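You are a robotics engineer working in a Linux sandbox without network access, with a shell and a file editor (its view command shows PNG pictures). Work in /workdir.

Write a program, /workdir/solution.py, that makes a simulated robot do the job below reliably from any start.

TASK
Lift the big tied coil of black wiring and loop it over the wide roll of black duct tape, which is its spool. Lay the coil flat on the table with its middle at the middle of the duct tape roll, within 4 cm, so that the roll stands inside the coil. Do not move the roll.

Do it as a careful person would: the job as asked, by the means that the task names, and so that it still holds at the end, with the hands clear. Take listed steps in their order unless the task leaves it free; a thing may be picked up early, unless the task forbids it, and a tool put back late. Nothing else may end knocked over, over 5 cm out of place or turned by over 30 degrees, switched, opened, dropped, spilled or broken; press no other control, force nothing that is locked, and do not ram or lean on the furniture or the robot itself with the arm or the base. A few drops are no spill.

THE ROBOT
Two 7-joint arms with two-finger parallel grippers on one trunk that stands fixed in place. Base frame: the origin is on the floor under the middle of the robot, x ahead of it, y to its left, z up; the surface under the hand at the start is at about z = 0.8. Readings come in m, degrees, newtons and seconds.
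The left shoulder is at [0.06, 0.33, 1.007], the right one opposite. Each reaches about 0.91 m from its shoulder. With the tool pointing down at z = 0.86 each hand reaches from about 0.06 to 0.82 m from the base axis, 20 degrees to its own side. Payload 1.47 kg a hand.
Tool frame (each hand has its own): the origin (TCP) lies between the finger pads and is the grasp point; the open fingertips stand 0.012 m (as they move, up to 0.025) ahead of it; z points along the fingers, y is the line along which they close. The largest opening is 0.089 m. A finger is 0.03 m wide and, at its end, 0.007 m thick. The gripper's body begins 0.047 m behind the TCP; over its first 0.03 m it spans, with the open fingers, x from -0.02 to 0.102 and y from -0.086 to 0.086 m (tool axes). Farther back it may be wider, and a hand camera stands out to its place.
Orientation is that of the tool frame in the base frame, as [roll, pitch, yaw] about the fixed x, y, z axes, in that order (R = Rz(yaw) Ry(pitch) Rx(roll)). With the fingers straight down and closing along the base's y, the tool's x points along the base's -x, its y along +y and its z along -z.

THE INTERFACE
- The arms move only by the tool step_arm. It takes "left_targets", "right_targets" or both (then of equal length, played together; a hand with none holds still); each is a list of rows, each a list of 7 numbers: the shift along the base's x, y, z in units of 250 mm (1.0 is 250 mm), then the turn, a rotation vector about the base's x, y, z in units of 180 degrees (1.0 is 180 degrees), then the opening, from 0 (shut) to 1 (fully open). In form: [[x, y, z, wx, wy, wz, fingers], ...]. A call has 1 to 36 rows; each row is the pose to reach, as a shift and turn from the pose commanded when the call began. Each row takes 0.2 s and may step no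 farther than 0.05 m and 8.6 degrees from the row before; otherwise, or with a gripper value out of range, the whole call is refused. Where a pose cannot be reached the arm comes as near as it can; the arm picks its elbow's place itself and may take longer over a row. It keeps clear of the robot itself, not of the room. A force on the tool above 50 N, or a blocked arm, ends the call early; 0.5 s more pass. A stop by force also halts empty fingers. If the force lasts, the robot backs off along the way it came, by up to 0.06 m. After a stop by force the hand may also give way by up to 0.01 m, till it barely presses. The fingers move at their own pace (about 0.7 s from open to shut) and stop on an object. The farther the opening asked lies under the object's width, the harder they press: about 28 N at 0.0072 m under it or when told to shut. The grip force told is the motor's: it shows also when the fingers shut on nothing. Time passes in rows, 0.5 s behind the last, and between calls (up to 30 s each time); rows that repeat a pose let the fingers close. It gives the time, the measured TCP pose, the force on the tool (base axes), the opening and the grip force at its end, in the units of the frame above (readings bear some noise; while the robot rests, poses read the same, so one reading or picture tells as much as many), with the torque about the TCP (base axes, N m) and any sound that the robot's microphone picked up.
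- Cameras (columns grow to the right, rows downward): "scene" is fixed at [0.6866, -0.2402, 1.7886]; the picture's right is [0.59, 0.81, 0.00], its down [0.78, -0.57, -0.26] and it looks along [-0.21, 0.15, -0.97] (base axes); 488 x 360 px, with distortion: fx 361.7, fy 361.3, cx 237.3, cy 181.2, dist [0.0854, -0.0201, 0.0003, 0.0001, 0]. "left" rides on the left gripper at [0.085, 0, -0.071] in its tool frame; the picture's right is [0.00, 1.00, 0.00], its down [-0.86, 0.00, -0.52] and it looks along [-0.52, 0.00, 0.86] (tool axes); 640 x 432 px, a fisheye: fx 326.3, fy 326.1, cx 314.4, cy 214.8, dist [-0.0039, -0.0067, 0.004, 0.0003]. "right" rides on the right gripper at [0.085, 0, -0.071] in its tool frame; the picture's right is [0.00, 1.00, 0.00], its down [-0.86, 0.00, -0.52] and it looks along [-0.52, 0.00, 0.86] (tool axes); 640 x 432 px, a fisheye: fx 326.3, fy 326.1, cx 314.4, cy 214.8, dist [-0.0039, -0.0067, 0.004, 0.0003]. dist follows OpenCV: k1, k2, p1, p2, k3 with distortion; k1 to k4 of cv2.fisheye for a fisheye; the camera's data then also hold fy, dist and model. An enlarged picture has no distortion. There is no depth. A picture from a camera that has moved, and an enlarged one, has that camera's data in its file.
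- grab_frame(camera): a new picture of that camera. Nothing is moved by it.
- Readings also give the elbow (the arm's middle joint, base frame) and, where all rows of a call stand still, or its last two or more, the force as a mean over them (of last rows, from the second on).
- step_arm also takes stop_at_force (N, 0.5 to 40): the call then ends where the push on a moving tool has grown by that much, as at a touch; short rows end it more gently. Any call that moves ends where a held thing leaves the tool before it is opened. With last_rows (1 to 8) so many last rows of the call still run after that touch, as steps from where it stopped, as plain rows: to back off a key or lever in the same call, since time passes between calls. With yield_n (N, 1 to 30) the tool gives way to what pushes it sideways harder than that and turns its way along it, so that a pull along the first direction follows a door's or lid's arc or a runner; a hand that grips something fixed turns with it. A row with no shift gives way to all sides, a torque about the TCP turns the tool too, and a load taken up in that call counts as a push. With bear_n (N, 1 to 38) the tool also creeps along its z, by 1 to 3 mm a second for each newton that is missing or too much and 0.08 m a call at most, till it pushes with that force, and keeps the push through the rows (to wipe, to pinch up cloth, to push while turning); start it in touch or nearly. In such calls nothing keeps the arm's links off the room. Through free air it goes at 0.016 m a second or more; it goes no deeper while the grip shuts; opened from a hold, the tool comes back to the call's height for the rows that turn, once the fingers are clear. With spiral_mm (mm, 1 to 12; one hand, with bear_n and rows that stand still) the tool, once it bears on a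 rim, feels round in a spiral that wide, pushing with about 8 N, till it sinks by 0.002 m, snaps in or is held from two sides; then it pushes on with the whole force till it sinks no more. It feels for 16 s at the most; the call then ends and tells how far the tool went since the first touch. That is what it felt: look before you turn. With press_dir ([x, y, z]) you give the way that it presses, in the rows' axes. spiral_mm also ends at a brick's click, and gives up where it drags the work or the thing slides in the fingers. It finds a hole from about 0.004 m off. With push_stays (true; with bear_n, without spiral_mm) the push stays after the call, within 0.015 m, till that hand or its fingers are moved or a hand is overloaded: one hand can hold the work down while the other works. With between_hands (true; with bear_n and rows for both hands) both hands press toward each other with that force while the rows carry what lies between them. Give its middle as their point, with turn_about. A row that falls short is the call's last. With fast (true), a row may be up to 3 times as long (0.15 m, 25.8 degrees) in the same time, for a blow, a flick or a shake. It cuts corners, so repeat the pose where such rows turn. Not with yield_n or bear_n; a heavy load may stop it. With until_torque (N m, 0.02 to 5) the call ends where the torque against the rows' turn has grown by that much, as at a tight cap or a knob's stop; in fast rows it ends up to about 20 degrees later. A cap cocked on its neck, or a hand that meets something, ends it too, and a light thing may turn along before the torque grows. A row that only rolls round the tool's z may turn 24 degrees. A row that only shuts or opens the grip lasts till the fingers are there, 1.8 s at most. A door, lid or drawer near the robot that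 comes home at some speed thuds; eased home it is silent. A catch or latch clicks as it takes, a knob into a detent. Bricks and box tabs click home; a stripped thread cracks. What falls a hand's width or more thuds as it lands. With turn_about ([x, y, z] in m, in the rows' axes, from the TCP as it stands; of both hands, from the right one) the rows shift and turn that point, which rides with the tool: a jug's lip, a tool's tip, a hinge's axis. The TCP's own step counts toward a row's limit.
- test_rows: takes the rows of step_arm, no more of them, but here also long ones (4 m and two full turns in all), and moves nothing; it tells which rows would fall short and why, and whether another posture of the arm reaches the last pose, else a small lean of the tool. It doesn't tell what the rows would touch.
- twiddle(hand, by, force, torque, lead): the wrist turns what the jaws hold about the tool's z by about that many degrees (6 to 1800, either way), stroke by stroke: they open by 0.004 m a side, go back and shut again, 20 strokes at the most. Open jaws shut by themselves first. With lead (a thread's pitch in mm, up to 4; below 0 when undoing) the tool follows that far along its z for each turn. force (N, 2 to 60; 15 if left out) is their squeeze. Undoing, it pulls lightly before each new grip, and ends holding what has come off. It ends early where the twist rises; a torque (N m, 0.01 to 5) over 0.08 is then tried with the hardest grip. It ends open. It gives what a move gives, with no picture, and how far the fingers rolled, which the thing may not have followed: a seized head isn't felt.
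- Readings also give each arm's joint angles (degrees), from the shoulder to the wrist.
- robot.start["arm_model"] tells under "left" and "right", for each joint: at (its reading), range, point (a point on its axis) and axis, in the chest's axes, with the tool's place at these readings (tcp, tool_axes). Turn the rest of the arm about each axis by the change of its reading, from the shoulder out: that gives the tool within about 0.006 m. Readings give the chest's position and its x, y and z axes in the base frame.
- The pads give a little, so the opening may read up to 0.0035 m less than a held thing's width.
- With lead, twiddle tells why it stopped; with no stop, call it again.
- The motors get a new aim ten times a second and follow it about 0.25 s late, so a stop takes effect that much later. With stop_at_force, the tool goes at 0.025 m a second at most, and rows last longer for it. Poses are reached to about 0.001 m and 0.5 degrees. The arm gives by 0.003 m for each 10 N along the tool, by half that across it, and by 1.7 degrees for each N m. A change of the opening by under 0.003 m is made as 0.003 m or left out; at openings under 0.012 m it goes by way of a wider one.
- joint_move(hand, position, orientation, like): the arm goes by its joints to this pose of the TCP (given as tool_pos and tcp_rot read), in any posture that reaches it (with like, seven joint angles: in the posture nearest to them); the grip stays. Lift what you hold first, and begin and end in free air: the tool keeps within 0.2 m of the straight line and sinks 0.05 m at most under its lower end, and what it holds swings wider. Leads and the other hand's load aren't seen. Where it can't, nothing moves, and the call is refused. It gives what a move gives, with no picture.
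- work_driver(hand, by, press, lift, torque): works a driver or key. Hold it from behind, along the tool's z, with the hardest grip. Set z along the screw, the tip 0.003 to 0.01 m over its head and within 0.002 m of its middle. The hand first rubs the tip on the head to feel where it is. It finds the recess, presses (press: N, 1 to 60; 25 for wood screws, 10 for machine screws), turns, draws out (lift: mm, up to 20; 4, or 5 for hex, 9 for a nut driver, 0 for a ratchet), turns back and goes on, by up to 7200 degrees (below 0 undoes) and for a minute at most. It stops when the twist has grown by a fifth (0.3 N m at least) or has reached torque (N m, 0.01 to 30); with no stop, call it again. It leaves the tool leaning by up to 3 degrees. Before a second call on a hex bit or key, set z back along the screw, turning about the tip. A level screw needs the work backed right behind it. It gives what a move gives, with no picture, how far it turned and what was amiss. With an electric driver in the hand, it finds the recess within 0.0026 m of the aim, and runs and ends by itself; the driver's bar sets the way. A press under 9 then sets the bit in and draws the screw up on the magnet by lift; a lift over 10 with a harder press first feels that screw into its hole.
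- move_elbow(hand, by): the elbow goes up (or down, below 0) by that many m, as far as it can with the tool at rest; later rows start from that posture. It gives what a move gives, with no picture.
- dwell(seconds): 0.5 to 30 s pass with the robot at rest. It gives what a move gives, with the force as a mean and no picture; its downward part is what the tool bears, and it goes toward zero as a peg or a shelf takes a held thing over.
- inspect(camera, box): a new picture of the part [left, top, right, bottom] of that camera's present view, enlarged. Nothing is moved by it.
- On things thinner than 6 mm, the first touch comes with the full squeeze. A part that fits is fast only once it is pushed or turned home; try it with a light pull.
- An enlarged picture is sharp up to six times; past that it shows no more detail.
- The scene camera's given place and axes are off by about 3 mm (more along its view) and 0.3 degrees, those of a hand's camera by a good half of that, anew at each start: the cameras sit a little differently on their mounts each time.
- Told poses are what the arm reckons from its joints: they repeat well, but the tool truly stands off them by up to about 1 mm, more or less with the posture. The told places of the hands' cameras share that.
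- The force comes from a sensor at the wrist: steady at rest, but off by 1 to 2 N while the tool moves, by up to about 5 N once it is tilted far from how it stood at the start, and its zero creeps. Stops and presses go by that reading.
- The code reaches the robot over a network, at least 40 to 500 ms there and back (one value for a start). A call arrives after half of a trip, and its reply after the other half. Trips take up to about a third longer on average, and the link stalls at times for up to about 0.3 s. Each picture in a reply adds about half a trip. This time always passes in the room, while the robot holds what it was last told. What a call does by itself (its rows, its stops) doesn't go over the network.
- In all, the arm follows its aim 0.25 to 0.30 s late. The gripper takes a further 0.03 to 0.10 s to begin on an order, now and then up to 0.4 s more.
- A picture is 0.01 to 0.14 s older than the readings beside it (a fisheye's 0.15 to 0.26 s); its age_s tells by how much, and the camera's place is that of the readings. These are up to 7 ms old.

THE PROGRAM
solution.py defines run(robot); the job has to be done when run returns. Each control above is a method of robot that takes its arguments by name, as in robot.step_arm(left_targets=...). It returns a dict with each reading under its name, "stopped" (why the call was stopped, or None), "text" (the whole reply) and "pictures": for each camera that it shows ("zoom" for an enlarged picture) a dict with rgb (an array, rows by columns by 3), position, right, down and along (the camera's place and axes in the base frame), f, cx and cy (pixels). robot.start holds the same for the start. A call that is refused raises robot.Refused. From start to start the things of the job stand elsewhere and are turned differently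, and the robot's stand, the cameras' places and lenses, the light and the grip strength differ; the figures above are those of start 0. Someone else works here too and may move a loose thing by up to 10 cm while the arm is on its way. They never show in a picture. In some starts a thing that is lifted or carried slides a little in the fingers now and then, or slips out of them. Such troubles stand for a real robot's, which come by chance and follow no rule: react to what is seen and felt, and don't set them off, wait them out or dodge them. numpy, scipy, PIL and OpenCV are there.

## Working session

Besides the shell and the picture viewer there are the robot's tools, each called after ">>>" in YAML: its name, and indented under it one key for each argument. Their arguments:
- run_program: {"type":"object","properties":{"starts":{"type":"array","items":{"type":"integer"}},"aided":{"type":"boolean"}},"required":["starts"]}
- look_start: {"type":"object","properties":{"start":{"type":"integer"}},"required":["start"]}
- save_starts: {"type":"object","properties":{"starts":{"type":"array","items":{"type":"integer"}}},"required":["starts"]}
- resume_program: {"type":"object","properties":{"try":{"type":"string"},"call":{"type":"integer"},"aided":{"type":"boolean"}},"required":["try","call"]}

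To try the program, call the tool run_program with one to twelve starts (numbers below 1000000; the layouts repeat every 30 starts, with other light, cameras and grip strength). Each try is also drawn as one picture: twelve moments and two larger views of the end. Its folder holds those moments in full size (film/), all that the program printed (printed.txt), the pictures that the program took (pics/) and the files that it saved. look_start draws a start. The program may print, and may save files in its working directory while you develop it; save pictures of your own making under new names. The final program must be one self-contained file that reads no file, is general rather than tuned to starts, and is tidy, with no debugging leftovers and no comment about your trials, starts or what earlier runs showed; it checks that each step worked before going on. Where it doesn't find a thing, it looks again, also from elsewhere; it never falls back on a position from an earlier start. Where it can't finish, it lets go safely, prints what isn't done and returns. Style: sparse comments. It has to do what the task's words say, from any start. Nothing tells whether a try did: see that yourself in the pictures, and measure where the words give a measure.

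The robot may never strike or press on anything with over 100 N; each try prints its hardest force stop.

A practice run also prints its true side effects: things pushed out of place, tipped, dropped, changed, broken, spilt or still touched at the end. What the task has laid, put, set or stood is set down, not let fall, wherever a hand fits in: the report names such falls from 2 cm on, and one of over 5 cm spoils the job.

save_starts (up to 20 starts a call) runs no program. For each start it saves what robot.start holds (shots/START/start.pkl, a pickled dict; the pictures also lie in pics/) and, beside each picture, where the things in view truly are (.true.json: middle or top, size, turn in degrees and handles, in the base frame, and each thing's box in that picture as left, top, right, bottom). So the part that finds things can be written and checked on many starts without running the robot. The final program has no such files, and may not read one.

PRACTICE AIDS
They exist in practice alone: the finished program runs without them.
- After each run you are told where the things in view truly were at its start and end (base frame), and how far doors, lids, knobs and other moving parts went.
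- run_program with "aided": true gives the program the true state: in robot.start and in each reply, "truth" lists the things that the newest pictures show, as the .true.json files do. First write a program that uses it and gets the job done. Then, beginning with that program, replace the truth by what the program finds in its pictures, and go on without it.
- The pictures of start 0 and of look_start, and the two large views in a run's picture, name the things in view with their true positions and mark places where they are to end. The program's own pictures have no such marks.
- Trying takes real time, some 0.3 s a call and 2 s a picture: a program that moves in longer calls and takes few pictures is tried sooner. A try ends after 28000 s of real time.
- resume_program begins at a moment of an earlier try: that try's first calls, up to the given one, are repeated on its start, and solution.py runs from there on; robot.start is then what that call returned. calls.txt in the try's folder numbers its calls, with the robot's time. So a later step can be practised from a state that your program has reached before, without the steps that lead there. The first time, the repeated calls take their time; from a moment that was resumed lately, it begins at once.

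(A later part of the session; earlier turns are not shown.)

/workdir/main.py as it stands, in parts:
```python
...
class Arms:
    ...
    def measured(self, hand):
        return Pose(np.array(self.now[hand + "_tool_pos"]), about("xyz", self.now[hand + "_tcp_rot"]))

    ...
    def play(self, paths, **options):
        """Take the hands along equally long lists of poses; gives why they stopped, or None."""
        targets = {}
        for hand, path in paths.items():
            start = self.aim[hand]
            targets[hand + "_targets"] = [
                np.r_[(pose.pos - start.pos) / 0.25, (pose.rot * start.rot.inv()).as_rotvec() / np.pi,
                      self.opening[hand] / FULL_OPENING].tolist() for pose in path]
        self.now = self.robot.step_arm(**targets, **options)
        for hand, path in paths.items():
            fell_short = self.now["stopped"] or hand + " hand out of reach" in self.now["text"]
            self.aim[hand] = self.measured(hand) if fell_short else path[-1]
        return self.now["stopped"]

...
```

>>> resume_program:
  try: "015_start144"
  call: 14
  aided: true

```text
start 144: the program ran to its end; ended at 32 s after 4 calls; force stops 0; side effects: loom is still touched; picture: runs/020_start144/film.png
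truly, at the start (base frame, m): wiring loom middle [0.7, 0.005, 0.818], turned -90.0 degrees; table edge strip top [0.37, -0.35, 0.8], turned -90.0 degrees; duct tape middle [0.424, -0.182, 0.824], turned -90.0 degrees; crocodile clip middle [0.635, -0.223, 0.804], turned -90.0 degrees; clip jaw lever middle [0.635, -0.21, 0.804], turned to -0.0 degrees (shut 0.0, open 26.0); clip jaw lever middle [0.67, -0.204, 0.804], turned to -0.0 degrees (shut 0.0, open 26.0); two-clip lead middle [0.654, -0.323, 0.802]; crocodile clip middle [0.676, -0.213, 0.804], turned -90.0 degrees; two-clip lead middle [0.661, -0.325, 0.803]; A15 big round plug middle [0.694, -0.236, 0.809], turned 5.0 degrees; kit tray middle [0.69, 0.42, 0.817], turned -90.0 degrees; A15 unit injector lead middle [0.695, -0.329, 0.804]; A14 big round plug middle [0.72, -0.239, 0.809], turned -1.0 degrees; two-clip lead housing middle [0.651, -0.434, 0.808], turned -179.0 degrees; sensor lead housing middle [0.743, -0.254, 0.807], turned -4.0 degrees; A14 unit pump lead middle [0.727, -0.328, 0.804]
truly, at the end (base frame, m): wiring loom middle [0.7, 0.009, 0.848], turned -90.0 degrees; table edge strip top [0.37, -0.35, 0.8], turned -90.0 degrees; A11 pale grey plug middle [0.797, -0.229, 0.807], turned 29.0 degrees; A12 grey plug middle [0.768, -0.243, 0.807], turned 20.0 degrees; A14 big round plug middle [0.72, -0.239, 0.809], turned -1.0 degrees; A10 orange-sealed plug middle [0.82, -0.235, 0.806], turned 21.0 degrees; clip jaw lever middle [0.67, -0.204, 0.804], turned to -0.0 degrees (shut 0.0, open 26.0); sensor lead housing middle [0.743, -0.254, 0.807], turned -4.0 degrees; crocodile clip middle [0.676, -0.213, 0.804], turned -90.0 degrees; A15 big round plug middle [0.694, -0.236, 0.809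], turned 5.0 degrees; A09 pale grey plug middle [0.879, -0.248, 0.807], turned 18.0 degrees; clip jaw lever middle [0.635, -0.21, 0.804], turned to -0.0 degrees (shut 0.0, open 26.0); dust cap middle [0.961, -0.061, 0.809], turned -84.0 degrees; crocodile clip middle [0.635, -0.223, 0.804], turned -90.0 degrees; dust cap middle [0.972, -0.086, 0.808], turned -93.0 degrees; A08 grey and violet plug middle [0.92, -0.245, 0.807], turned -8.0 degrees
truly, parts that move: clip jaw lever turns from 0 (shut) to 26 (open) degrees: -0 at the start, -0 to -0 on the way, -0 at the end; clip jaw lever turns from 0 (shut) to 26 (open) degrees: -0 at the start, -0 to -0 on the way, -0 at the end
27.5 stopped in row 6 (right hand): the held thing left the tool; the commanded pose is now the measured one ([0.5969, 0.118, 0.8913], [0.2, 1.3, -5.4], 0.0255) ([0.7773, -0.1015, 0.8955], [0.2, 0.0, -0.2], 0.0)
['stopped', 'text', 'taken', 'truth', 'pictures']
29.3 None ([0.5969, 0.1182, 0.8911], [1.0, 0.3, -5.2], 0.0255) ([0.7773, -0.1015, 0.8955], [0.2, -0.2, 0.0], 0.0)
30.6 None ([0.5969, 0.1182, 0.8911], [0.7, 0.4, -5.0], 0.0255) ([0.7773, -0.1015, 0.8955], [0.1, -0.1, -0.1], 0.0)
31.8 None ([0.5969, 0.1182, 0.8911], [1.0, 0.0, -5.3], 0.0255) ([0.7774, -0.1015, 0.8954], [0.3, -0.1, -0.1], 0.0)
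```

```bash
cd /workdir && cat > probe.py <<'EOF'
def show(s):
    print(s["clock"], s["stopped"], *[(s[h+"_tool_pos"], s[h+"_wrist_force"], s[h+"_gripper_width"]) for h in ("left", "right")])
def run(robot):
    show(robot.start)
    print(robot.start["text"][:500])
    show(robot.dwell(seconds=0.5))
    show(robot.step_arm(left_targets=[[0]*6+[0.42]]))
    show(robot.step_arm(left_targets=[[0,0,0.16,0,0,0,0.42]]*3))
EOF
cp probe.py solution.py
```

```text
(no output)
```

>>> resume_program:
  try: "015_start144"
  call: 15
  aided: true

```text
start 144: the program ran to its end; ended at 36 s after 3 calls; force stops 0; side effects: none; picture: runs/021_start144/film.png
truly, at the start (base frame, m): wiring loom middle [0.7, 0.005, 0.818], turned -90.0 degrees; table edge strip top [0.37, -0.35, 0.8], turned -90.0 degrees; duct tape middle [0.424, -0.182, 0.824], turned -90.0 degrees; crocodile clip middle [0.635, -0.223, 0.804], turned -90.0 degrees; clip jaw lever middle [0.635, -0.21, 0.804], turned to -0.0 degrees (shut 0.0, open 26.0); clip jaw lever middle [0.67, -0.204, 0.804], turned to -0.0 degrees (shut 0.0, open 26.0); two-clip lead middle [0.654, -0.323, 0.802]; crocodile clip middle [0.676, -0.213, 0.804], turned -90.0 degrees; two-clip lead middle [0.661, -0.325, 0.803]; A15 big round plug middle [0.694, -0.236, 0.809], turned 5.0 degrees; kit tray middle [0.69, 0.42, 0.817], turned -90.0 degrees; A15 unit injector lead middle [0.695, -0.329, 0.804]; A14 big round plug middle [0.72, -0.239, 0.809], turned -1.0 degrees; two-clip lead housing middle [0.651, -0.434, 0.808], turned -179.0 degrees; sensor lead housing middle [0.743, -0.254, 0.807], turned -4.0 degrees; A14 unit pump lead middle [0.727, -0.328, 0.804]
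truly, at the end (base frame, m): wiring loom middle [0.701, 0.007, 0.818], turned -90.0 degrees; table edge strip top [0.37, -0.35, 0.8], turned -90.0 degrees; A11 pale grey plug middle [0.797, -0.229, 0.807], turned 29.0 degrees; A12 grey plug middle [0.768, -0.243, 0.807], turned 20.0 degrees; A14 big round plug middle [0.72, -0.239, 0.809], turned -1.0 degrees; A10 orange-sealed plug middle [0.82, -0.235, 0.806], turned 21.0 degrees; clip jaw lever middle [0.67, -0.204, 0.804], turned to -0.0 degrees (shut 0.0, open 26.0); sensor lead housing middle [0.743, -0.254, 0.807], turned -4.0 degrees; crocodile clip middle [0.676, -0.213, 0.804], turned -90.0 degrees; A15 big round plug middle [0.694, -0.236, 0.809], turned 5.0 degrees; A09 pale grey plug middle [0.879, -0.248, 0.807], turned 18.0 degrees; clip jaw lever middle [0.635, -0.21, 0.804], turned to -0.0 degrees (shut 0.0, open 26.0); dust cap middle [0.961, -0.061, 0.809], turned -84.0 degrees; crocodile clip middle [0.635, -0.223, 0.804], turned -90.0 degrees; dust cap middle [0.972, -0.086, 0.808], turned -93.0 degrees; A08 grey and violet plug middle [0.92, -0.245, 0.807], turned -8.0 degrees
truly, parts that move: clip jaw lever turns from 0 (shut) to 26 (open) degrees: -0 at the start, -0 to -0 on the way, -0 at the end; clip jaw lever turns from 0 (shut) to 26 (open) degrees: -0 at the start, -0 to -0 on the way, -0 at the end
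31.8 None ([0.5967, 0.1184, 0.827], [-2.2, 2.0, -0.7], 0.0265) ([0.7772, -0.1015, 0.8956], [0.1, -0.1, 0.1], 0.0)
clock: 31.8
left_tool_pos: [0.5967, 0.1184, 0.827]
left_tcp_rot: [179.2, 0.2, 37.6]
left_wrist_force: [-2.2, 2.0, -0.7]
left_moment: [-0.27, -0.19, -0.14]
left_gripper_width: 0.0265
left_grasp_force: 20.6
left_joint angles: [-2.3, 32.1, 27.4, 101.2, -17.7, 50.4, 70.4]
left_elbow: [0.2559, 0.3141, 1.2301]
right_tool_pos: [0.7772, -0.1015, 0.8956]
right_tcp_rot: [179.9, -14.0, 47.3]
right_wrist_force: [0.1, -0.1, 0.1]
right_moment: [0.01, 0.03, 0.01]
right_gripper_width: 0.0
right_grasp_force: 16.
33.1 None ([0.5967, 0.1184, 0.8269], [-2.1, 1.8, -1.0], 0.0265) ([0.7772, -0.1015, 0.8956], [0.2, -0.1, -0.1], 0.0)
34.8 None ([0.597, 0.1186, 0.827], [0.2, -0.4, -0.3], 0.0369) ([0.7772, -0.1015, 0.8955], [0.4, 0.0, 0.0], 0.0)
36.3 None ([0.5968, 0.118, 0.8659], [0.1, 0.2, -0.2], 0.0369) ([0.7773, -0.1016, 0.8955], [0.2, 0.0, 0.0], 0.0)
```

```bash
cd /workdir && cat > probe.py <<'EOF'
def run(robot):
    s = robot.start
    print(s["clock"], s["stopped"], *[s[h+"_tool_pos"] for h in ("left", "right")])
    print([l for l in s["text"].split("\n") if not l.startswith(("left_", "right_", "chest"))])
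EOF
cp probe.py solution.py
```

```text
(no output)
```

>>> resume_program:
  try: "015_start144"
  call: 17
  aided: true

```text
start 144: the program ran to its end; ended at 36 s after 0 calls; force stops 0; side effects: none; picture: runs/022_start144/film.png
truly, at the start (base frame, m): wiring loom middle [0.7, 0.005, 0.818], turned -90.0 degrees; table edge strip top [0.37, -0.35, 0.8], turned -90.0 degrees; duct tape middle [0.424, -0.182, 0.824], turned -90.0 degrees; crocodile clip middle [0.635, -0.223, 0.804], turned -90.0 degrees; clip jaw lever middle [0.635, -0.21, 0.804], turned to -0.0 degrees (shut 0.0, open 26.0); clip jaw lever middle [0.67, -0.204, 0.804], turned to -0.0 degrees (shut 0.0, open 26.0); two-clip lead middle [0.654, -0.323, 0.802]; crocodile clip middle [0.676, -0.213, 0.804], turned -90.0 degrees; two-clip lead middle [0.661, -0.325, 0.803]; A15 big round plug middle [0.694, -0.236, 0.809], turned 5.0 degrees; kit tray middle [0.69, 0.42, 0.817], turned -90.0 degrees; A15 unit injector lead middle [0.695, -0.329, 0.804]; A14 big round plug middle [0.72, -0.239, 0.809], turned -1.0 degrees; two-clip lead housing middle [0.651, -0.434, 0.808], turned -179.0 degrees; sensor lead housing middle [0.743, -0.254, 0.807], turned -4.0 degrees; A14 unit pump lead middle [0.727, -0.328, 0.804]
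truly, at the end (base frame, m): wiring loom middle [0.701, 0.006, 0.818], turned -90.0 degrees; A11 pale grey plug middle [0.797, -0.229, 0.807], turned 29.0 degrees; A12 grey plug middle [0.768, -0.243, 0.807], turned 20.0 degrees; A14 big round plug middle [0.72, -0.239, 0.809], turned -1.0 degrees; A10 orange-sealed plug middle [0.82, -0.235, 0.806], turned 21.0 degrees; sensor lead housing middle [0.743, -0.254, 0.807], turned -4.0 degrees; clip jaw lever middle [0.67, -0.204, 0.804], turned to -0.0 degrees (shut 0.0, open 26.0); A15 big round plug middle [0.694, -0.236, 0.809], turned 5.0 degrees; crocodile clip middle [0.676, -0.213, 0.804], turned -90.0 degrees; A09 pale grey plug middle [0.879, -0.248, 0.807], turned 18.0 degrees; clip jaw lever middle [0.635, -0.21, 0.804], turned to -0.0 degrees (shut 0.0, open 26.0); dust cap middle [0.961, -0.061, 0.809], turned -84.0 degrees; crocodile clip middle [0.635, -0.223, 0.804], turned -90.0 degrees; dust cap middle [0.972, -0.086, 0.808], turned -93.0 degrees; A08 grey and violet plug middle [0.92, -0.245, 0.807], turned -8.0 degrees; unlabelled mini plug middle [0.941, -0.241, 0.803], turned 8.0 degrees
truly, parts that move: clip jaw lever turns from 0 (shut) to 26 (open) degrees: -0 at the start, -0 to -0 on the way, -0 at the end; clip jaw lever turns from 0 (shut) to 26 (open) degrees: -0 at the start, -0 to -0 on the way, -0 at the end
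35.8 None [0.5968, 0.1164, 0.9523] [0.7764, -0.1027, 0.9558]
['clock: 35.8', 'right hand out of reach, approached as far as the arm can: row 7 (row 7: the arm is stretched; short by 0.005 m and 0.0 degrees)', "left joints allow a turn about the tool's z of: [270.0, -110.0]", "right joints allow a turn about the tool's z of: [210.0, -140.0]"]
```

```bash
cd /workdir && cp main.py main_v4.py && python3 - <<'EOF'
s=open('main.py').read()
a='''        for hand, path in paths.items():
            fell_short = self.now["stopped"] or hand + " hand out of reach" in self.now["text"]
            self.aim[hand] = self.measured(hand) if fell_short else path[-1]
'''
b='''        # Where one hand falls short, the call ends for both.
        cut_short = self.now["stopped"] or "out of reach" in self.now["text"]
        for hand, path in paths.items():
            self.aim[hand] = self.measured(hand) if cut_short else path[-1]
'''
assert a in s
open('main.py','w').write(s.replace(a,b))
EOF
cp main.py solution.py && diff main_v4.py solution.py; md5sum solution.py
```

```text
413a414,415
>         # Where one hand falls short, the call ends for both.
>         cut_short = self.now["stopped"] or "out of reach" in self.now["text"]
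415,416c417
<             fell_short = self.now["stopped"] or hand + " hand out of reach" in self.now["text"]
<             self.aim[hand] = self.measured(hand) if fell_short else path[-1]
---
>             self.aim[hand] = self.measured(hand) if cut_short else path[-1]
30f0fed62f28acc33b339ce1111cc213  solution.py
```

>>> run_program:
  starts: [1200,1231,1262,1293,1324,1355,1386,1417,1448,1479,1510,1554]
  aided: false

```text
start 1200: the program ran to its end; ended at 78 s after 54 calls; force stops 0; side effects: none; picture: runs/023_start1200/film.png
truly, at the start (base frame, m): wiring loom middle [0.7, 0.005, 0.818], turned -90.0 degrees; table edge strip top [0.37, -0.35, 0.8], turned -90.0 degrees; duct tape middle [0.426, -0.102, 0.824], turned -90.0 degrees; crocodile clip middle [0.635, -0.223, 0.804], turned -90.0 degrees; clip jaw lever middle [0.635, -0.21, 0.804], turned to -0.0 degrees (shut 0.0, open 26.0); two-clip lead middle [0.654, -0.323, 0.802]; two-clip lead middle [0.661, -0.325, 0.803]; clip jaw lever middle [0.67, -0.204, 0.804], turned to -0.0 degrees (shut 0.0, open 26.0); crocodile clip middle [0.676, -0.213, 0.804], turned -90.0 degrees; A15 big round plug middle [0.694, -0.236, 0.809], turned 5.0 degrees; A15 unit injector lead middle [0.695, -0.329, 0.804]; two-clip lead housing middle [0.651, -0.434, 0.808], turned -179.0 degrees; A14 big round plug middle [0.72, -0.239, 0.809], turned -1.0 degrees; A14 unit pump lead middle [0.727, -0.328, 0.804]; sensor lead housing middle [0.743, -0.254, 0.807], turned -4.0 degrees; A15 lead housing middle [0.687, -0.428, 0.808], turned -180.0 degrees
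truly, at the end (base frame, m): wiring loom middle [0.456, -0.099, 0.818], turned -89.0 degrees; table edge strip top [0.37, -0.35, 0.8], turned -90.0 degrees; clip jaw lever middle [0.635, -0.21, 0.804], turned to -0.0 degrees (shut 0.0, open 26.0); crocodile clip middle [0.635, -0.223, 0.804], turned -90.0 degrees; duct tape middle [0.426, -0.102, 0.824], turned -90.0 degrees; clip jaw lever middle [0.67, -0.204, 0.804], turned to -0.0 degrees (shut 0.0, open 26.0); crocodile clip middle [0.676, -0.213, 0.804], turned -90.0 degrees; A15 big round plug middle [0.694, -0.236, 0.809], turned 5.0 degrees; two-clip lead middle [0.654, -0.323, 0.802]; two-clip lead middle [0.661, -0.325, 0.803]; A14 big round plug middle [0.72, -0.239, 0.809], turned -1.0 degrees; A15 unit injector lead middle [0.695, -0.329, 0.804]; sensor lead housing middle [0.743, -0.254, 0.807], turned -4.0 degrees; A14 unit pump lead middle [0.727, -0.328, 0.804]; A12 grey plug middle [0.768, -0.243, 0.807], turned 20.0 degrees; sensor lead middle [0.738, -0.349, 0.804]
truly, parts that move: clip jaw lever turns from 0 (shut) to 26 (open) degrees: -0 at the start, -0 to -0 on the way, -0 at the end; clip jaw lever turns from 0 (shut) to 26 (open) degrees: -0 at the start, -0 to -0 on the way, -0 at the end
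Setting the coil down: the coil met something on its way.
Done: the coil lies flat around the roll, their middles 2.9 cm apart.

start 1231: the program ran to its end; ended at 46 s after 30 calls; force stops 0; side effects: none; picture: runs/023_start1231/film.png
truly, at the start (base frame, m): wiring loom middle [0.7, -0.045, 0.818], turned -90.0 degrees; table edge strip top [0.37, -0.4, 0.8], turned -90.0 degrees; duct tape middle [0.45, -0.017, 0.824], turned -90.0 degrees; clip jaw lever middle [0.635, -0.26, 0.804], turned to -0.0 degrees (shut 0.0, open 26.0); crocodile clip middle [0.635, -0.273, 0.804], turned -90.0 degrees; clip jaw lever middle [0.669, -0.254, 0.804], turned to -0.0 degrees (shut 0.0, open 26.0); crocodile clip middle [0.676, -0.263, 0.804], turned -90.0 degrees; A15 big round plug middle [0.694, -0.286, 0.809], turned 5.0 degrees; two-clip lead middle [0.654, -0.373, 0.802]; two-clip lead middle [0.661, -0.375, 0.803]; A14 big round plug middle [0.72, -0.289, 0.809], turned -1.0 degrees; A15 unit injector lead middle [0.695, -0.379, 0.804]; sensor lead housing middle [0.743, -0.304, 0.807], turned -4.0 degrees; A12 grey plug middle [0.768, -0.293, 0.807], turned 20.0 degrees; A14 unit pump lead middle [0.727, -0.378, 0.804]; two-clip lead housing middle [0.651, -0.484, 0.808], turned -179.0 degrees
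truly, at the end (base frame, m): wiring loom middle [0.479, -0.012, 0.818], turned -91.0 degrees; table edge strip top [0.37, -0.4, 0.8], turned -90.0 degrees; duct tape middle [0.45, -0.017, 0.824], turned -90.0 degrees; clip jaw lever middle [0.635, -0.26, 0.804], turned to -0.0 degrees (shut 0.0, open 26.0); crocodile clip middle [0.635, -0.273, 0.804], turned -90.0 degrees; clip jaw lever middle [0.669, -0.254, 0.804], turned to -0.0 degrees (shut 0.0, open 26.0); crocodile clip middle [0.676, -0.263, 0.804], turned -90.0 degrees; A15 big round plug middle [0.694, -0.286, 0.809], turned 5.0 degrees; A14 big round plug middle [0.72, -0.289, 0.809], turned -1.0 degrees; sensor lead housing middle [0.743, -0.304, 0.807], turned -4.0 degrees; A12 grey plug middle [0.768, -0.293, 0.807], turned 20.0 degrees; two-clip lead middle [0.654, -0.373, 0.802]; two-clip lead middle [0.661, -0.375, 0.803]; A11 pale grey plug middle [0.797, -0.279, 0.807], turned 29.0 degrees; A15 unit injector lead middle [0.695, -0.379, 0.804]; A10 orange-sealed plug middle [0.82, -0.285, 0.806], turned 21.0 degrees
truly, parts that move: clip jaw lever turns from 0 (shut) to 26 (open) degrees: -0 at the start, -0 to -0 on the way, -0 at the end; clip jaw lever turns from 0 (shut) to 26 (open) degrees: -0 at the start, -0 to -0 on the way, -0 at the end
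Done: the coil lies flat around the roll, their middles 2.9 cm apart.

start 1262: the program ran to its end; ended at 46 s after 30 calls; force stops 0; side effects: none; picture: runs/023_start1262/film.png
truly, at the start (base frame, m): wiring loom middle [0.7, 0.005, 0.818], turned -90.0 degrees; table edge strip top [0.37, -0.35, 0.8], turned -90.0 degrees; duct tape middle [0.413, -0.017, 0.824], turned -90.0 degrees; clip jaw lever middle [0.635, -0.21, 0.804], turned to -0.0 degrees (shut 0.0, open 26.0); crocodile clip middle [0.635, -0.223, 0.804], turned -90.0 degrees; clip jaw lever middle [0.67, -0.204, 0.804], turned to -0.0 degrees (shut 0.0, open 26.0); kit tray middle [0.69, 0.42, 0.817], turned -90.0 degrees; crocodile clip middle [0.676, -0.213, 0.804], turned -90.0 degrees
truly, at the end (base frame, m): wiring loom middle [0.443, -0.011, 0.818], turned -89.0 degrees; table edge strip top [0.37, -0.35, 0.8], turned -90.0 degrees; duct tape middle [0.413, -0.017, 0.824], turned -90.0 degrees; clip jaw lever middle [0.635, -0.21, 0.804], turned to -0.0 degrees (shut 0.0, open 26.0); crocodile clip middle [0.635, -0.223, 0.804], turned -90.0 degrees; clip jaw lever middle [0.67, -0.204, 0.804], turned to -0.0 degrees (shut 0.0, open 26.0); crocodile clip middle [0.676, -0.213, 0.804], turned -90.0 degrees; A15 big round plug middle [0.694, -0.236, 0.809], turned 5.0 degrees; A14 big round plug middle [0.72, -0.239, 0.809], turned -1.0 degrees; two-clip lead middle [0.654, -0.323, 0.802]; two-clip lead middle [0.661, -0.325, 0.803]; sensor lead housing middle [0.743, -0.254, 0.807], turned -4.0 degrees; A12 grey plug middle [0.768, -0.243, 0.807], turned 20.0 degrees; A15 unit injector lead middle [0.695, -0.329, 0.804]; A11 pale grey plug middle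 [0.797, -0.229, 0.807], turned 29.0 degrees; A14 unit pump lead middle [0.727, -0.328, 0.804]
truly, parts that move: clip jaw lever turns from 0 (shut) to 26 (open) degrees: -0 at the start, -0 to -0 on the way, -0 at the end; clip jaw lever turns from 0 (shut) to 26 (open) degrees: -0 at the start, -0 to -0 on the way, -0 at the end
Done: the coil lies flat around the roll, their middles 3.0 cm apart.

start 1293: the program ran to its end; ended at 51 s after 30 calls; force stops 0; side effects: none; picture: runs/023_start1293/film.png
truly, at the start (base frame, m): wiring loom middle [0.75, 0.005, 0.818], turned -90.0 degrees; table edge strip top [0.42, -0.35, 0.8], turned -90.0 degrees; duct tape middle [0.469, -0.103, 0.824], turned -90.0 degrees; clip jaw lever middle [0.685, -0.21, 0.804], turned to -0.0 degrees (shut 0.0, open 26.0); crocodile clip middle [0.685, -0.223, 0.804], turned -90.0 degrees; clip jaw lever middle [0.72, -0.204, 0.804], turned to -0.0 degrees (shut 0.0, open 26.0); two-clip lead middle [0.704, -0.323, 0.802]; crocodile clip middle [0.726, -0.213, 0.804], turned -90.0 degrees; two-clip lead middle [0.711, -0.325, 0.803]; A15 big round plug middle [0.744, -0.236, 0.809], turned 5.0 degrees; A15 unit injector lead middle [0.745, -0.329, 0.804]; A14 big round plug middle [0.77, -0.239, 0.809], turned -1.0 degrees; two-clip lead housing middle [0.701, -0.434, 0.808], turned -179.0 degrees
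truly, at the end (base frame, m): wiring loom middle [0.499, -0.098, 0.818], turned -90.0 degrees; table edge strip top [0.42, -0.35, 0.8], turned -90.0 degrees; clip jaw lever middle [0.685, -0.21, 0.804], turned to -0.0 degrees (shut 0.0, open 26.0); crocodile clip middle [0.685, -0.223, 0.804], turned -90.0 degrees; duct tape middle [0.469, -0.103, 0.824], turned -90.0 degrees; clip jaw lever middle [0.72, -0.204, 0.804], turned to -0.0 degrees (shut 0.0, open 26.0); crocodile clip middle [0.726, -0.213, 0.804], turned -90.0 degrees; A15 big round plug middle [0.744, -0.236, 0.809], turned 5.0 degrees; two-clip lead middle [0.704, -0.323, 0.802]; two-clip lead middle [0.711, -0.325, 0.803]; A14 big round plug middle [0.77, -0.239, 0.809], turned -1.0 degrees; A15 unit injector lead middle [0.745, -0.329, 0.804]; sensor lead housing middle [0.793, -0.254, 0.807], turned -4.0 degrees; A14 unit pump lead middle [0.777, -0.328, 0.804]; A12 grey plug middle [0.818, -0.243, 0.807], turned 20.0 degrees; sensor lead middle [0.788, -0.349, 0.804]
truly, parts that move: clip jaw lever turns from 0 (shut) to 26 (open) degrees: -0 at the start, -0 to -0 on the way, -0 at the end; clip jaw lever turns from 0 (shut) to 26 (open) degrees: -0 at the start, -0 to -0 on the way, -0 at the end
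Done: the coil lies flat around the roll, their middles 2.9 cm apart.

start 1324: the program ran to its end; ended at 70 s after 50 calls; force stops 0; side effects: none; picture: runs/023_start1324/film.png
truly, at the start (base frame, m): wiring loom middle [0.65, 0.005, 0.818], turned -90.0 degrees; table edge strip top [0.32, -0.35, 0.8], turned -90.0 degrees; duct tape middle [0.411, 0.093, 0.824], turned -90.0 degrees; clip jaw lever middle [0.585, -0.21, 0.804], turned to -0.0 degrees (shut 0.0, open 26.0); crocodile clip middle [0.585, -0.223, 0.804], turned -90.0 degrees; kit tray middle [0.64, 0.42, 0.817], turned -90.0 degrees; clip jaw lever middle [0.62, -0.204, 0.804], turned to -0.0 degrees (shut 0.0, open 26.0); crocodile clip middle [0.626, -0.213, 0.804], turned -90.0 degrees; A15 big round plug middle [0.644, -0.236, 0.809], turned 5.0 degrees; two-clip lead middle [0.604, -0.323, 0.802]; two-clip lead middle [0.611, -0.325, 0.803]; A14 big round plug middle [0.67, -0.239, 0.809], turned -1.0 degrees; A15 unit injector lead middle [0.645, -0.329, 0.804]; sensor lead housing middle [0.693, -0.254, 0.807], turned -4.0 degrees
truly, at the end (base frame, m): wiring loom middle [0.44, 0.097, 0.818], turned -90.0 degrees; table edge strip top [0.32, -0.35, 0.8], turned -90.0 degrees; duct tape middle [0.411, 0.093, 0.824], turned -90.0 degrees; clip jaw lever middle [0.585, -0.21, 0.804], turned to -0.0 degrees (shut 0.0, open 26.0); clip jaw lever middle [0.62, -0.204, 0.804], turned to -0.0 degrees (shut 0.0, open 26.0); crocodile clip middle [0.585, -0.223, 0.804], turned -90.0 degrees; crocodile clip middle [0.626, -0.213, 0.804], turned -90.0 degrees; A15 big round plug middle [0.644, -0.236, 0.809], turned 5.0 degrees; A14 big round plug middle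 [0.67, -0.239, 0.809], turned -1.0 degrees; sensor lead housing middle [0.693, -0.254, 0.807], turned -4.0 degrees; A12 grey plug middle [0.718, -0.243, 0.807], turned 20.0 degrees; A11 pale grey plug middle [0.747, -0.229, 0.807], turned 29.0 degrees; two-clip lead middle [0.604, -0.323, 0.802]; two-clip lead middle [0.611, -0.325, 0.803]; A10 orange-sealed plug middle [0.77, -0.235, 0.806], turned 21.0 degrees; A15 unit injector lead middle [0.645, -0.329, 0.804]
truly, parts that move: clip jaw lever turns from 0 (shut) to 26 (open) degrees: -0 at the start, -0 to -0 on the way, -0 at the end; clip jaw lever turns from 0 (shut) to 26 (open) degrees: -0 at the start, -0 to -0 on the way, -0 at the end
Setting the coil down: the right hand has no hold on the coil.
Done: the coil lies flat around the roll, their middles 2.8 cm apart.

start 1355: the program ran to its end; ended at 45 s after 30 calls; force stops 0; side effects: none; picture: runs/023_start1355/film.png
truly, at the start (base frame, m): wiring loom middle [0.65, -0.044, 0.818], turned -90.0 degrees; table edge strip top [0.32, -0.4, 0.8], turned -90.0 degrees; duct tape middle [0.384, -0.005, 0.824], turned -90.0 degrees; kit tray middle [0.64, 0.37, 0.817], turned -90.0 degrees; clip jaw lever middle [0.585, -0.26, 0.804], turned to -0.0 degrees (shut 0.0, open 26.0); crocodile clip middle [0.585, -0.273, 0.804], turned -90.0 degrees; clip jaw lever middle [0.62, -0.254, 0.804], turned to -0.0 degrees (shut 0.0, open 26.0); crocodile clip middle [0.626, -0.263, 0.804], turned -90.0 degrees; A15 big round plug middle [0.644, -0.286, 0.809], turned 5.0 degrees
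truly, at the end (base frame, m): wiring loom middle [0.413, 0.0, 0.818], turned -90.0 degrees; table edge strip top [0.32, -0.4, 0.8], turned -90.0 degrees; duct tape middle [0.384, -0.005, 0.824], turned -90.0 degrees; clip jaw lever middle [0.585, -0.26, 0.804], turned to -0.0 degrees (shut 0.0, open 26.0); crocodile clip middle [0.585, -0.273, 0.804], turned -90.0 degrees; clip jaw lever middle [0.62, -0.254, 0.804], turned to -0.0 degrees (shut 0.0, open 26.0); crocodile clip middle [0.626, -0.263, 0.804], turned -90.0 degrees; A15 big round plug middle [0.644, -0.286, 0.809], turned 5.0 degrees; A14 big round plug middle [0.67, -0.289, 0.809], turned -1.0 degrees; sensor lead housing middle [0.693, -0.304, 0.807], turned -4.0 degrees; A12 grey plug middle [0.718, -0.292, 0.807], turned 20.0 degrees; two-clip lead middle [0.604, -0.373, 0.802]; two-clip lead middle [0.611, -0.375, 0.803]; A11 pale grey plug middle [0.747, -0.279, 0.807], turned 29.0 degrees; A15 unit injector lead middle [0.645, -0.378, 0.804]; A14 unit pump lead middle [0.677, -0.378, 0.804]
truly, parts that move: clip jaw lever turns from 0 (shut) to 26 (open) degrees: -0 at the start, -0 to -0 on the way, -0 at the end; clip jaw lever turns from 0 (shut) to 26 (open) degrees: -0 at the start, -0 to -0 on the way, -0 at the end
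Done: the coil lies flat around the roll, their middles 2.9 cm apart.

start 1386: the program ran to its end; ended at 52 s after 30 calls; force stops 0; side effects: none; picture: runs/023_start1386/film.png
truly, at the start (base frame, m): wiring loom middle [0.75, 0.005, 0.818], turned -90.0 degrees; table edge strip top [0.42, -0.35, 0.8], turned -90.0 degrees; duct tape middle [0.482, 0.105, 0.824], turned -90.0 degrees; clip jaw lever middle [0.685, -0.21, 0.804], turned to -0.0 degrees (shut 0.0, open 26.0); crocodile clip middle [0.685, -0.223, 0.804], turned -90.0 degrees; clip jaw lever middle [0.72, -0.204, 0.804], turned to -0.0 degrees (shut 0.0, open 26.0); crocodile clip middle [0.726, -0.213, 0.804], turned -90.0 degrees; A15 big round plug middle [0.744, -0.236, 0.809], turned 5.0 degrees; two-clip lead middle [0.704, -0.323, 0.802]; two-clip lead middle [0.711, -0.325, 0.803]; A14 big round plug middle [0.77, -0.239, 0.809], turned -1.0 degrees; A15 unit injector lead middle [0.745, -0.329, 0.804]; sensor lead housing middle [0.793, -0.254, 0.807], turned -4.0 degrees
truly, at the end (base frame, m): wiring loom middle [0.511, 0.11, 0.818], turned -90.0 degrees; table edge strip top [0.42, -0.35, 0.8], turned -90.0 degrees; duct tape middle [0.482, 0.105, 0.824], turned -90.0 degrees; clip jaw lever middle [0.685, -0.21, 0.804], turned to -0.0 degrees (shut 0.0, open 26.0); clip jaw lever middle [0.72, -0.204, 0.804], turned to -0.0 degrees (shut 0.0, open 26.0); crocodile clip middle [0.685, -0.223, 0.804], turned -90.0 degrees; crocodile clip middle [0.726, -0.213, 0.804], turned -90.0 degrees; A15 big round plug middle [0.744, -0.236, 0.809], turned 5.0 degrees; A14 big round plug middle [0.77, -0.239, 0.809], turned -1.0 degrees; sensor lead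 housing middle [0.793, -0.254, 0.807], turned -4.0 degrees; A12 grey plug middle [0.818, -0.243, 0.807], turned 20.0 degrees; A11 pale grey plug middle [0.847, -0.229, 0.807], turned 29.0 degrees; two-clip lead middle [0.704, -0.323, 0.802]; two-clip lead middle [0.711, -0.325, 0.803]; A15 unit injector lead middle [0.745, -0.329, 0.804]; A10 orange-sealed plug middle [0.87, -0.235, 0.806], turned 21.0 degrees
truly, parts that move: clip jaw lever turns from 0 (shut) to 26 (open) degrees: -0 at the start, -0 to -0 on the way, -0 at the end; clip jaw lever turns from 0 (shut) to 26 (open) degrees: -0 at the start, -0 to -0 on the way, -0 at the end
Done: the coil lies flat around the roll, their middles 2.9 cm apart.

start 1417: the program ran to its end; ended at 45 s after 30 calls; force stops 0; side effects: none; picture: runs/023_start1417/film.png
truly, at the start (base frame, m): wiring loom middle [0.716, -0.043, 0.818], turned -1.0 degrees; table edge strip top [0.42, -0.4, 0.8], turned -90.0 degrees; duct tape middle [0.465, -0.003, 0.824], turned -90.0 degrees; kit tray middle [0.74, 0.37, 0.817], turned -90.0 degrees; clip jaw lever middle [0.685, -0.26, 0.804], turned to -0.0 degrees (shut 0.0, open 26.0)
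truly, at the end (base frame, m): wiring loom middle [0.461, 0.026, 0.818], turned -1.0 degrees; table edge strip top [0.42, -0.4, 0.8], turned -90.0 degrees; duct tape middle [0.465, -0.003, 0.824], turned -90.0 degrees; kit tray middle [0.74, 0.37, 0.817], turned -90.0 degrees; clip jaw lever middle [0.685, -0.26, 0.804], turned to -0.0 degrees (shut 0.0, open 26.0); clip jaw lever middle [0.719, -0.254, 0.804], turned to -0.0 degrees (shut 0.0, open 26.0); crocodile clip middle [0.685, -0.273, 0.804], turned -90.0 degrees; crocodile clip middle [0.726, -0.263, 0.804], turned -90.0 degrees
truly, parts that move: clip jaw lever turns from 0 (shut) to 26 (open) degrees: -0 at the start, -0 to -0 on the way, -0 at the end; clip jaw lever turns from 0 (shut) to 26 (open) degrees: -0 at the start, -0 to -0 on the way, -0 at the end; clip jaw lever turns from 0 (shut) to 26 (open) degrees: -0 at the start, -0 to -0 on the way, -0 at the end
Done: the coil lies flat around the roll, their middles 2.8 cm apart.

start 1448: the program ran to its end; ended at 44 s after 30 calls; force stops 0; side effects: none; picture: runs/023_start1448/film.png
truly, at the start (base frame, m): wiring loom middle [0.7, 0.005, 0.818], turned -90.0 degrees; table edge strip top [0.37, -0.35, 0.8], turned -90.0 degrees; duct tape middle [0.448, 0.128, 0.824], turned -90.0 degrees; clip jaw lever middle [0.635, -0.21, 0.804], turned to -0.0 degrees (shut 0.0, open 26.0); crocodile clip middle [0.635, -0.223, 0.804], turned -90.0 degrees; clip jaw lever middle [0.67, -0.204, 0.804], turned to -0.0 degrees (shut 0.0, open 26.0); crocodile clip middle [0.676, -0.213, 0.804], turned -90.0 degrees; kit tray middle [0.69, 0.42, 0.817], turned -90.0 degrees
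truly, at the end (base frame, m): wiring loom middle [0.477, 0.132, 0.818], turned -90.0 degrees; table edge strip top [0.37, -0.35, 0.8], turned -90.0 degrees; duct tape middle [0.448, 0.128, 0.824], turned -90.0 degrees; clip jaw lever middle [0.635, -0.21, 0.804], turned to -0.0 degrees (shut 0.0, open 26.0); clip jaw lever middle [0.67, -0.204, 0.804], turned to -0.0 degrees (shut 0.0, open 26.0); crocodile clip middle [0.635, -0.223, 0.804], turned -90.0 degrees; crocodile clip middle [0.676, -0.213, 0.804], turned -90.0 degrees; A15 big round plug middle [0.694, -0.236, 0.809], turned 5.0 degrees; A14 big round plug middle [0.72, -0.239, 0.809], turned -1.0 degrees; sensor lead housing middle [0.743, -0.254, 0.807], turned -4.0 degrees; A12 grey plug middle [0.768, -0.243, 0.807], turned 20.0 degrees; A11 pale grey plug middle [0.797, -0.229, 0.807], turned 29.0 degrees; kit tray middle [0.69, 0.42, 0.817], turned -90.0 degrees; two-clip lead middle [0.654, -0.323, 0.802]; two-clip lead middle [0.661, -0.325, 0.803]; A10 orange-sealed plug middle [0.82, -0.235, 0.806], turned 21.0 degrees
truly, parts that move: clip jaw lever turns from 0 (shut) to 26 (open) degrees: -0 at the start, -0 to -0 on the way, -0 at the end; clip jaw lever turns from 0 (shut) to 26 (open) degrees: -0 at the start, -0 to -0 on the way, -0 at the end
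Done: the coil lies flat around the roll, their middles 2.8 cm apart.

start 1479: the program ran to its end; ended at 52 s after 30 calls; force stops 0; side effects: none; picture: runs/023_start1479/film.png
truly, at the start (base frame, m): wiring loom middle [0.7, 0.005, 0.818], turned -90.0 degrees; table edge strip top [0.37, -0.35, 0.8], turned -90.0 degrees; duct tape middle [0.404, 0.084, 0.824], turned -90.0 degrees; clip jaw lever middle [0.635, -0.21, 0.804], turned to -0.0 degrees (shut 0.0, open 26.0); crocodile clip middle [0.635, -0.223, 0.804], turned -90.0 degrees; clip jaw lever middle [0.67, -0.204, 0.804], turned to -0.0 degrees (shut 0.0, open 26.0); crocodile clip middle [0.676, -0.213, 0.804], turned -90.0 degrees; A15 big round plug middle [0.694, -0.236, 0.809], turned 5.0 degrees
truly, at the end (base frame, m): wiring loom middle [0.434, 0.089, 0.818], turned -90.0 degrees; table edge strip top [0.37, -0.35, 0.8], turned -90.0 degrees; duct tape middle [0.404, 0.084, 0.824], turned -90.0 degrees; clip jaw lever middle [0.635, -0.21, 0.804], turned to -0.0 degrees (shut 0.0, open 26.0); crocodile clip middle [0.635, -0.223, 0.804], turned -90.0 degrees; clip jaw lever middle [0.67, -0.204, 0.804], turned to -0.0 degrees (shut 0.0, open 26.0); crocodile clip middle [0.676, -0.213, 0.804], turned -90.0 degrees; A15 big round plug middle [0.694, -0.236, 0.809], turned 5.0 degrees; A14 big round plug middle [0.72, -0.239, 0.809], turned -1.0 degrees; sensor lead housing middle [0.743, -0.254, 0.807], turned -4.0 degrees; A12 grey plug middle [0.768, -0.243, 0.807], turned 20.0 degrees; two-clip lead middle [0.654, -0.323, 0.802]; two-clip lead middle [0.661, -0.325, 0.803]; A11 pale grey plug middle [0.797, -0.229, 0.807], turned 29.0 degrees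; A15 unit injector lead middle [0.695, -0.329, 0.804]; A10 orange-sealed plug middle [0.82, -0.235, 0.806], turned 21.0 degrees
truly, parts that move: clip jaw lever turns from 0 (shut) to 26 (open) degrees: -0 at the start, -0 to -0 on the way, -0 at the end; clip jaw lever turns from 0 (shut) to 26 (open) degrees: -0 at the start, -0 to -0 on the way, -0 at the end
Done: the coil lies flat around the roll, their middles 2.9 cm apart.

start 1510: the program ran to its end; ended at 48 s after 30 calls; force stops 0; side effects: none; picture: runs/023_start1510/film.png
truly, at the start (base frame, m): wiring loom middle [0.7, 0.055, 0.818], turned -90.0 degrees; table edge strip top [0.37, -0.3, 0.8], turned -90.0 degrees; duct tape middle [0.407, 0.026, 0.824], turned -90.0 degrees; clip jaw lever middle [0.635, -0.16, 0.804], turned to -0.0 degrees (shut 0.0, open 26.0); crocodile clip middle [0.635, -0.173, 0.804], turned -90.0 degrees; clip jaw lever middle [0.67, -0.154, 0.804], turned to -0.0 degrees (shut 0.0, open 26.0); crocodile clip middle [0.676, -0.163, 0.804], turned -90.0 degrees; A15 big round plug middle [0.694, -0.186, 0.809], turned 5.0 degrees; two-clip lead middle [0.654, -0.273, 0.802]; two-clip lead middle [0.661, -0.275, 0.803]
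truly, at the end (base frame, m): wiring loom middle [0.437, 0.031, 0.818], turned -90.0 degrees; table edge strip top [0.37, -0.3, 0.8], turned -90.0 degrees; duct tape middle [0.407, 0.026, 0.824], turned -90.0 degrees; clip jaw lever middle [0.635, -0.16, 0.804], turned to -0.0 degrees (shut 0.0, open 26.0); crocodile clip middle [0.635, -0.173, 0.804], turned -90.0 degrees; clip jaw lever middle [0.67, -0.154, 0.804], turned to -0.0 degrees (shut 0.0, open 26.0); crocodile clip middle [0.676, -0.163, 0.804], turned -90.0 degrees; A15 big round plug middle [0.694, -0.186, 0.809], turned 5.0 degrees; A14 big round plug middle [0.72, -0.189, 0.809], turned -1.0 degrees; two-clip lead middle [0.654, -0.273, 0.802]; two-clip lead middle [0.661, -0.275, 0.803]; sensor lead housing middle [0.743, -0.204, 0.807], turned -4.0 degrees; A12 grey plug middle [0.768, -0.193, 0.807], turned 20.0 degrees; A15 unit injector lead middle [0.695, -0.279, 0.804]; A14 unit pump lead middle [0.727, -0.278, 0.804]; A11 pale grey plug middle [0.797, -0.179, 0.807], turned 29.0 degrees
truly, parts that move: clip jaw lever turns from 0 (shut) to 26 (open) degrees: -0 at the start, -0 to -0 on the way, -0 at the end; clip jaw lever turns from 0 (shut) to 26 (open) degrees: -0 at the start, -0 to -0 on the way, -0 at the end
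Done: the coil lies flat around the roll, their middles 2.9 cm apart.

start 1554: the program ran to its end; ended at 52 s after 30 calls; force stops 0; side effects: none; picture: runs/023_start1554/film.png
truly, at the start (base frame, m): wiring loom middle [0.7, 0.005, 0.818], turned -90.0 degrees; table edge strip top [0.37, -0.35, 0.8], turned -90.0 degrees; duct tape middle [0.424, -0.182, 0.824], turned -90.0 degrees; clip jaw lever middle [0.635, -0.21, 0.804], turned to -0.0 degrees (shut 0.0, open 26.0); crocodile clip middle [0.635, -0.223, 0.804], turned -90.0 degrees; clip jaw lever middle [0.67, -0.204, 0.804], turned to -0.0 degrees (shut 0.0, open 26.0)
truly, at the end (base frame, m): wiring loom middle [0.454, -0.176, 0.818], turned -90.0 degrees; table edge strip top [0.37, -0.35, 0.8], turned -90.0 degrees; duct tape middle [0.424, -0.182, 0.824], turned -90.0 degrees; crocodile clip middle [0.635, -0.223, 0.804], turned -90.0 degrees; clip jaw lever middle [0.635, -0.21, 0.804], turned to -0.0 degrees (shut 0.0, open 26.0); two-clip lead middle [0.654, -0.323, 0.802]; two-clip lead middle [0.661, -0.325, 0.803]; clip jaw lever middle [0.67, -0.204, 0.804], turned to -0.0 degrees (shut 0.0, open 26.0); crocodile clip middle [0.676, -0.213, 0.804], turned -90.0 degrees; A15 big round plug middle [0.694, -0.236, 0.809], turned 5.0 degrees; A15 unit injector lead middle [0.695, -0.329, 0.804]; two-clip lead housing middle [0.651, -0.434, 0.808], turned -179.0 degrees; A14 big round plug middle [0.72, -0.239, 0.809], turned -1.0 degrees; A14 unit pump lead middle [0.727, -0.328, 0.804]; sensor lead housing middle [0.743, -0.254, 0.807], turned -4.0 degrees; A15 lead housing middle [0.687, -0.428, 0.808], turned -180.0 degrees
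truly, parts that move: clip jaw lever turns from 0 (shut) to 26 (open) degrees: -0 at the start, -0 to -0 on the way, -0 at the end; clip jaw lever turns from 0 (shut) to 26 (open) degrees: -0 at the start, -0 to -0 on the way, -0 at the end
Done: the coil lies flat around the roll, their middles 2.9 cm apart.
```

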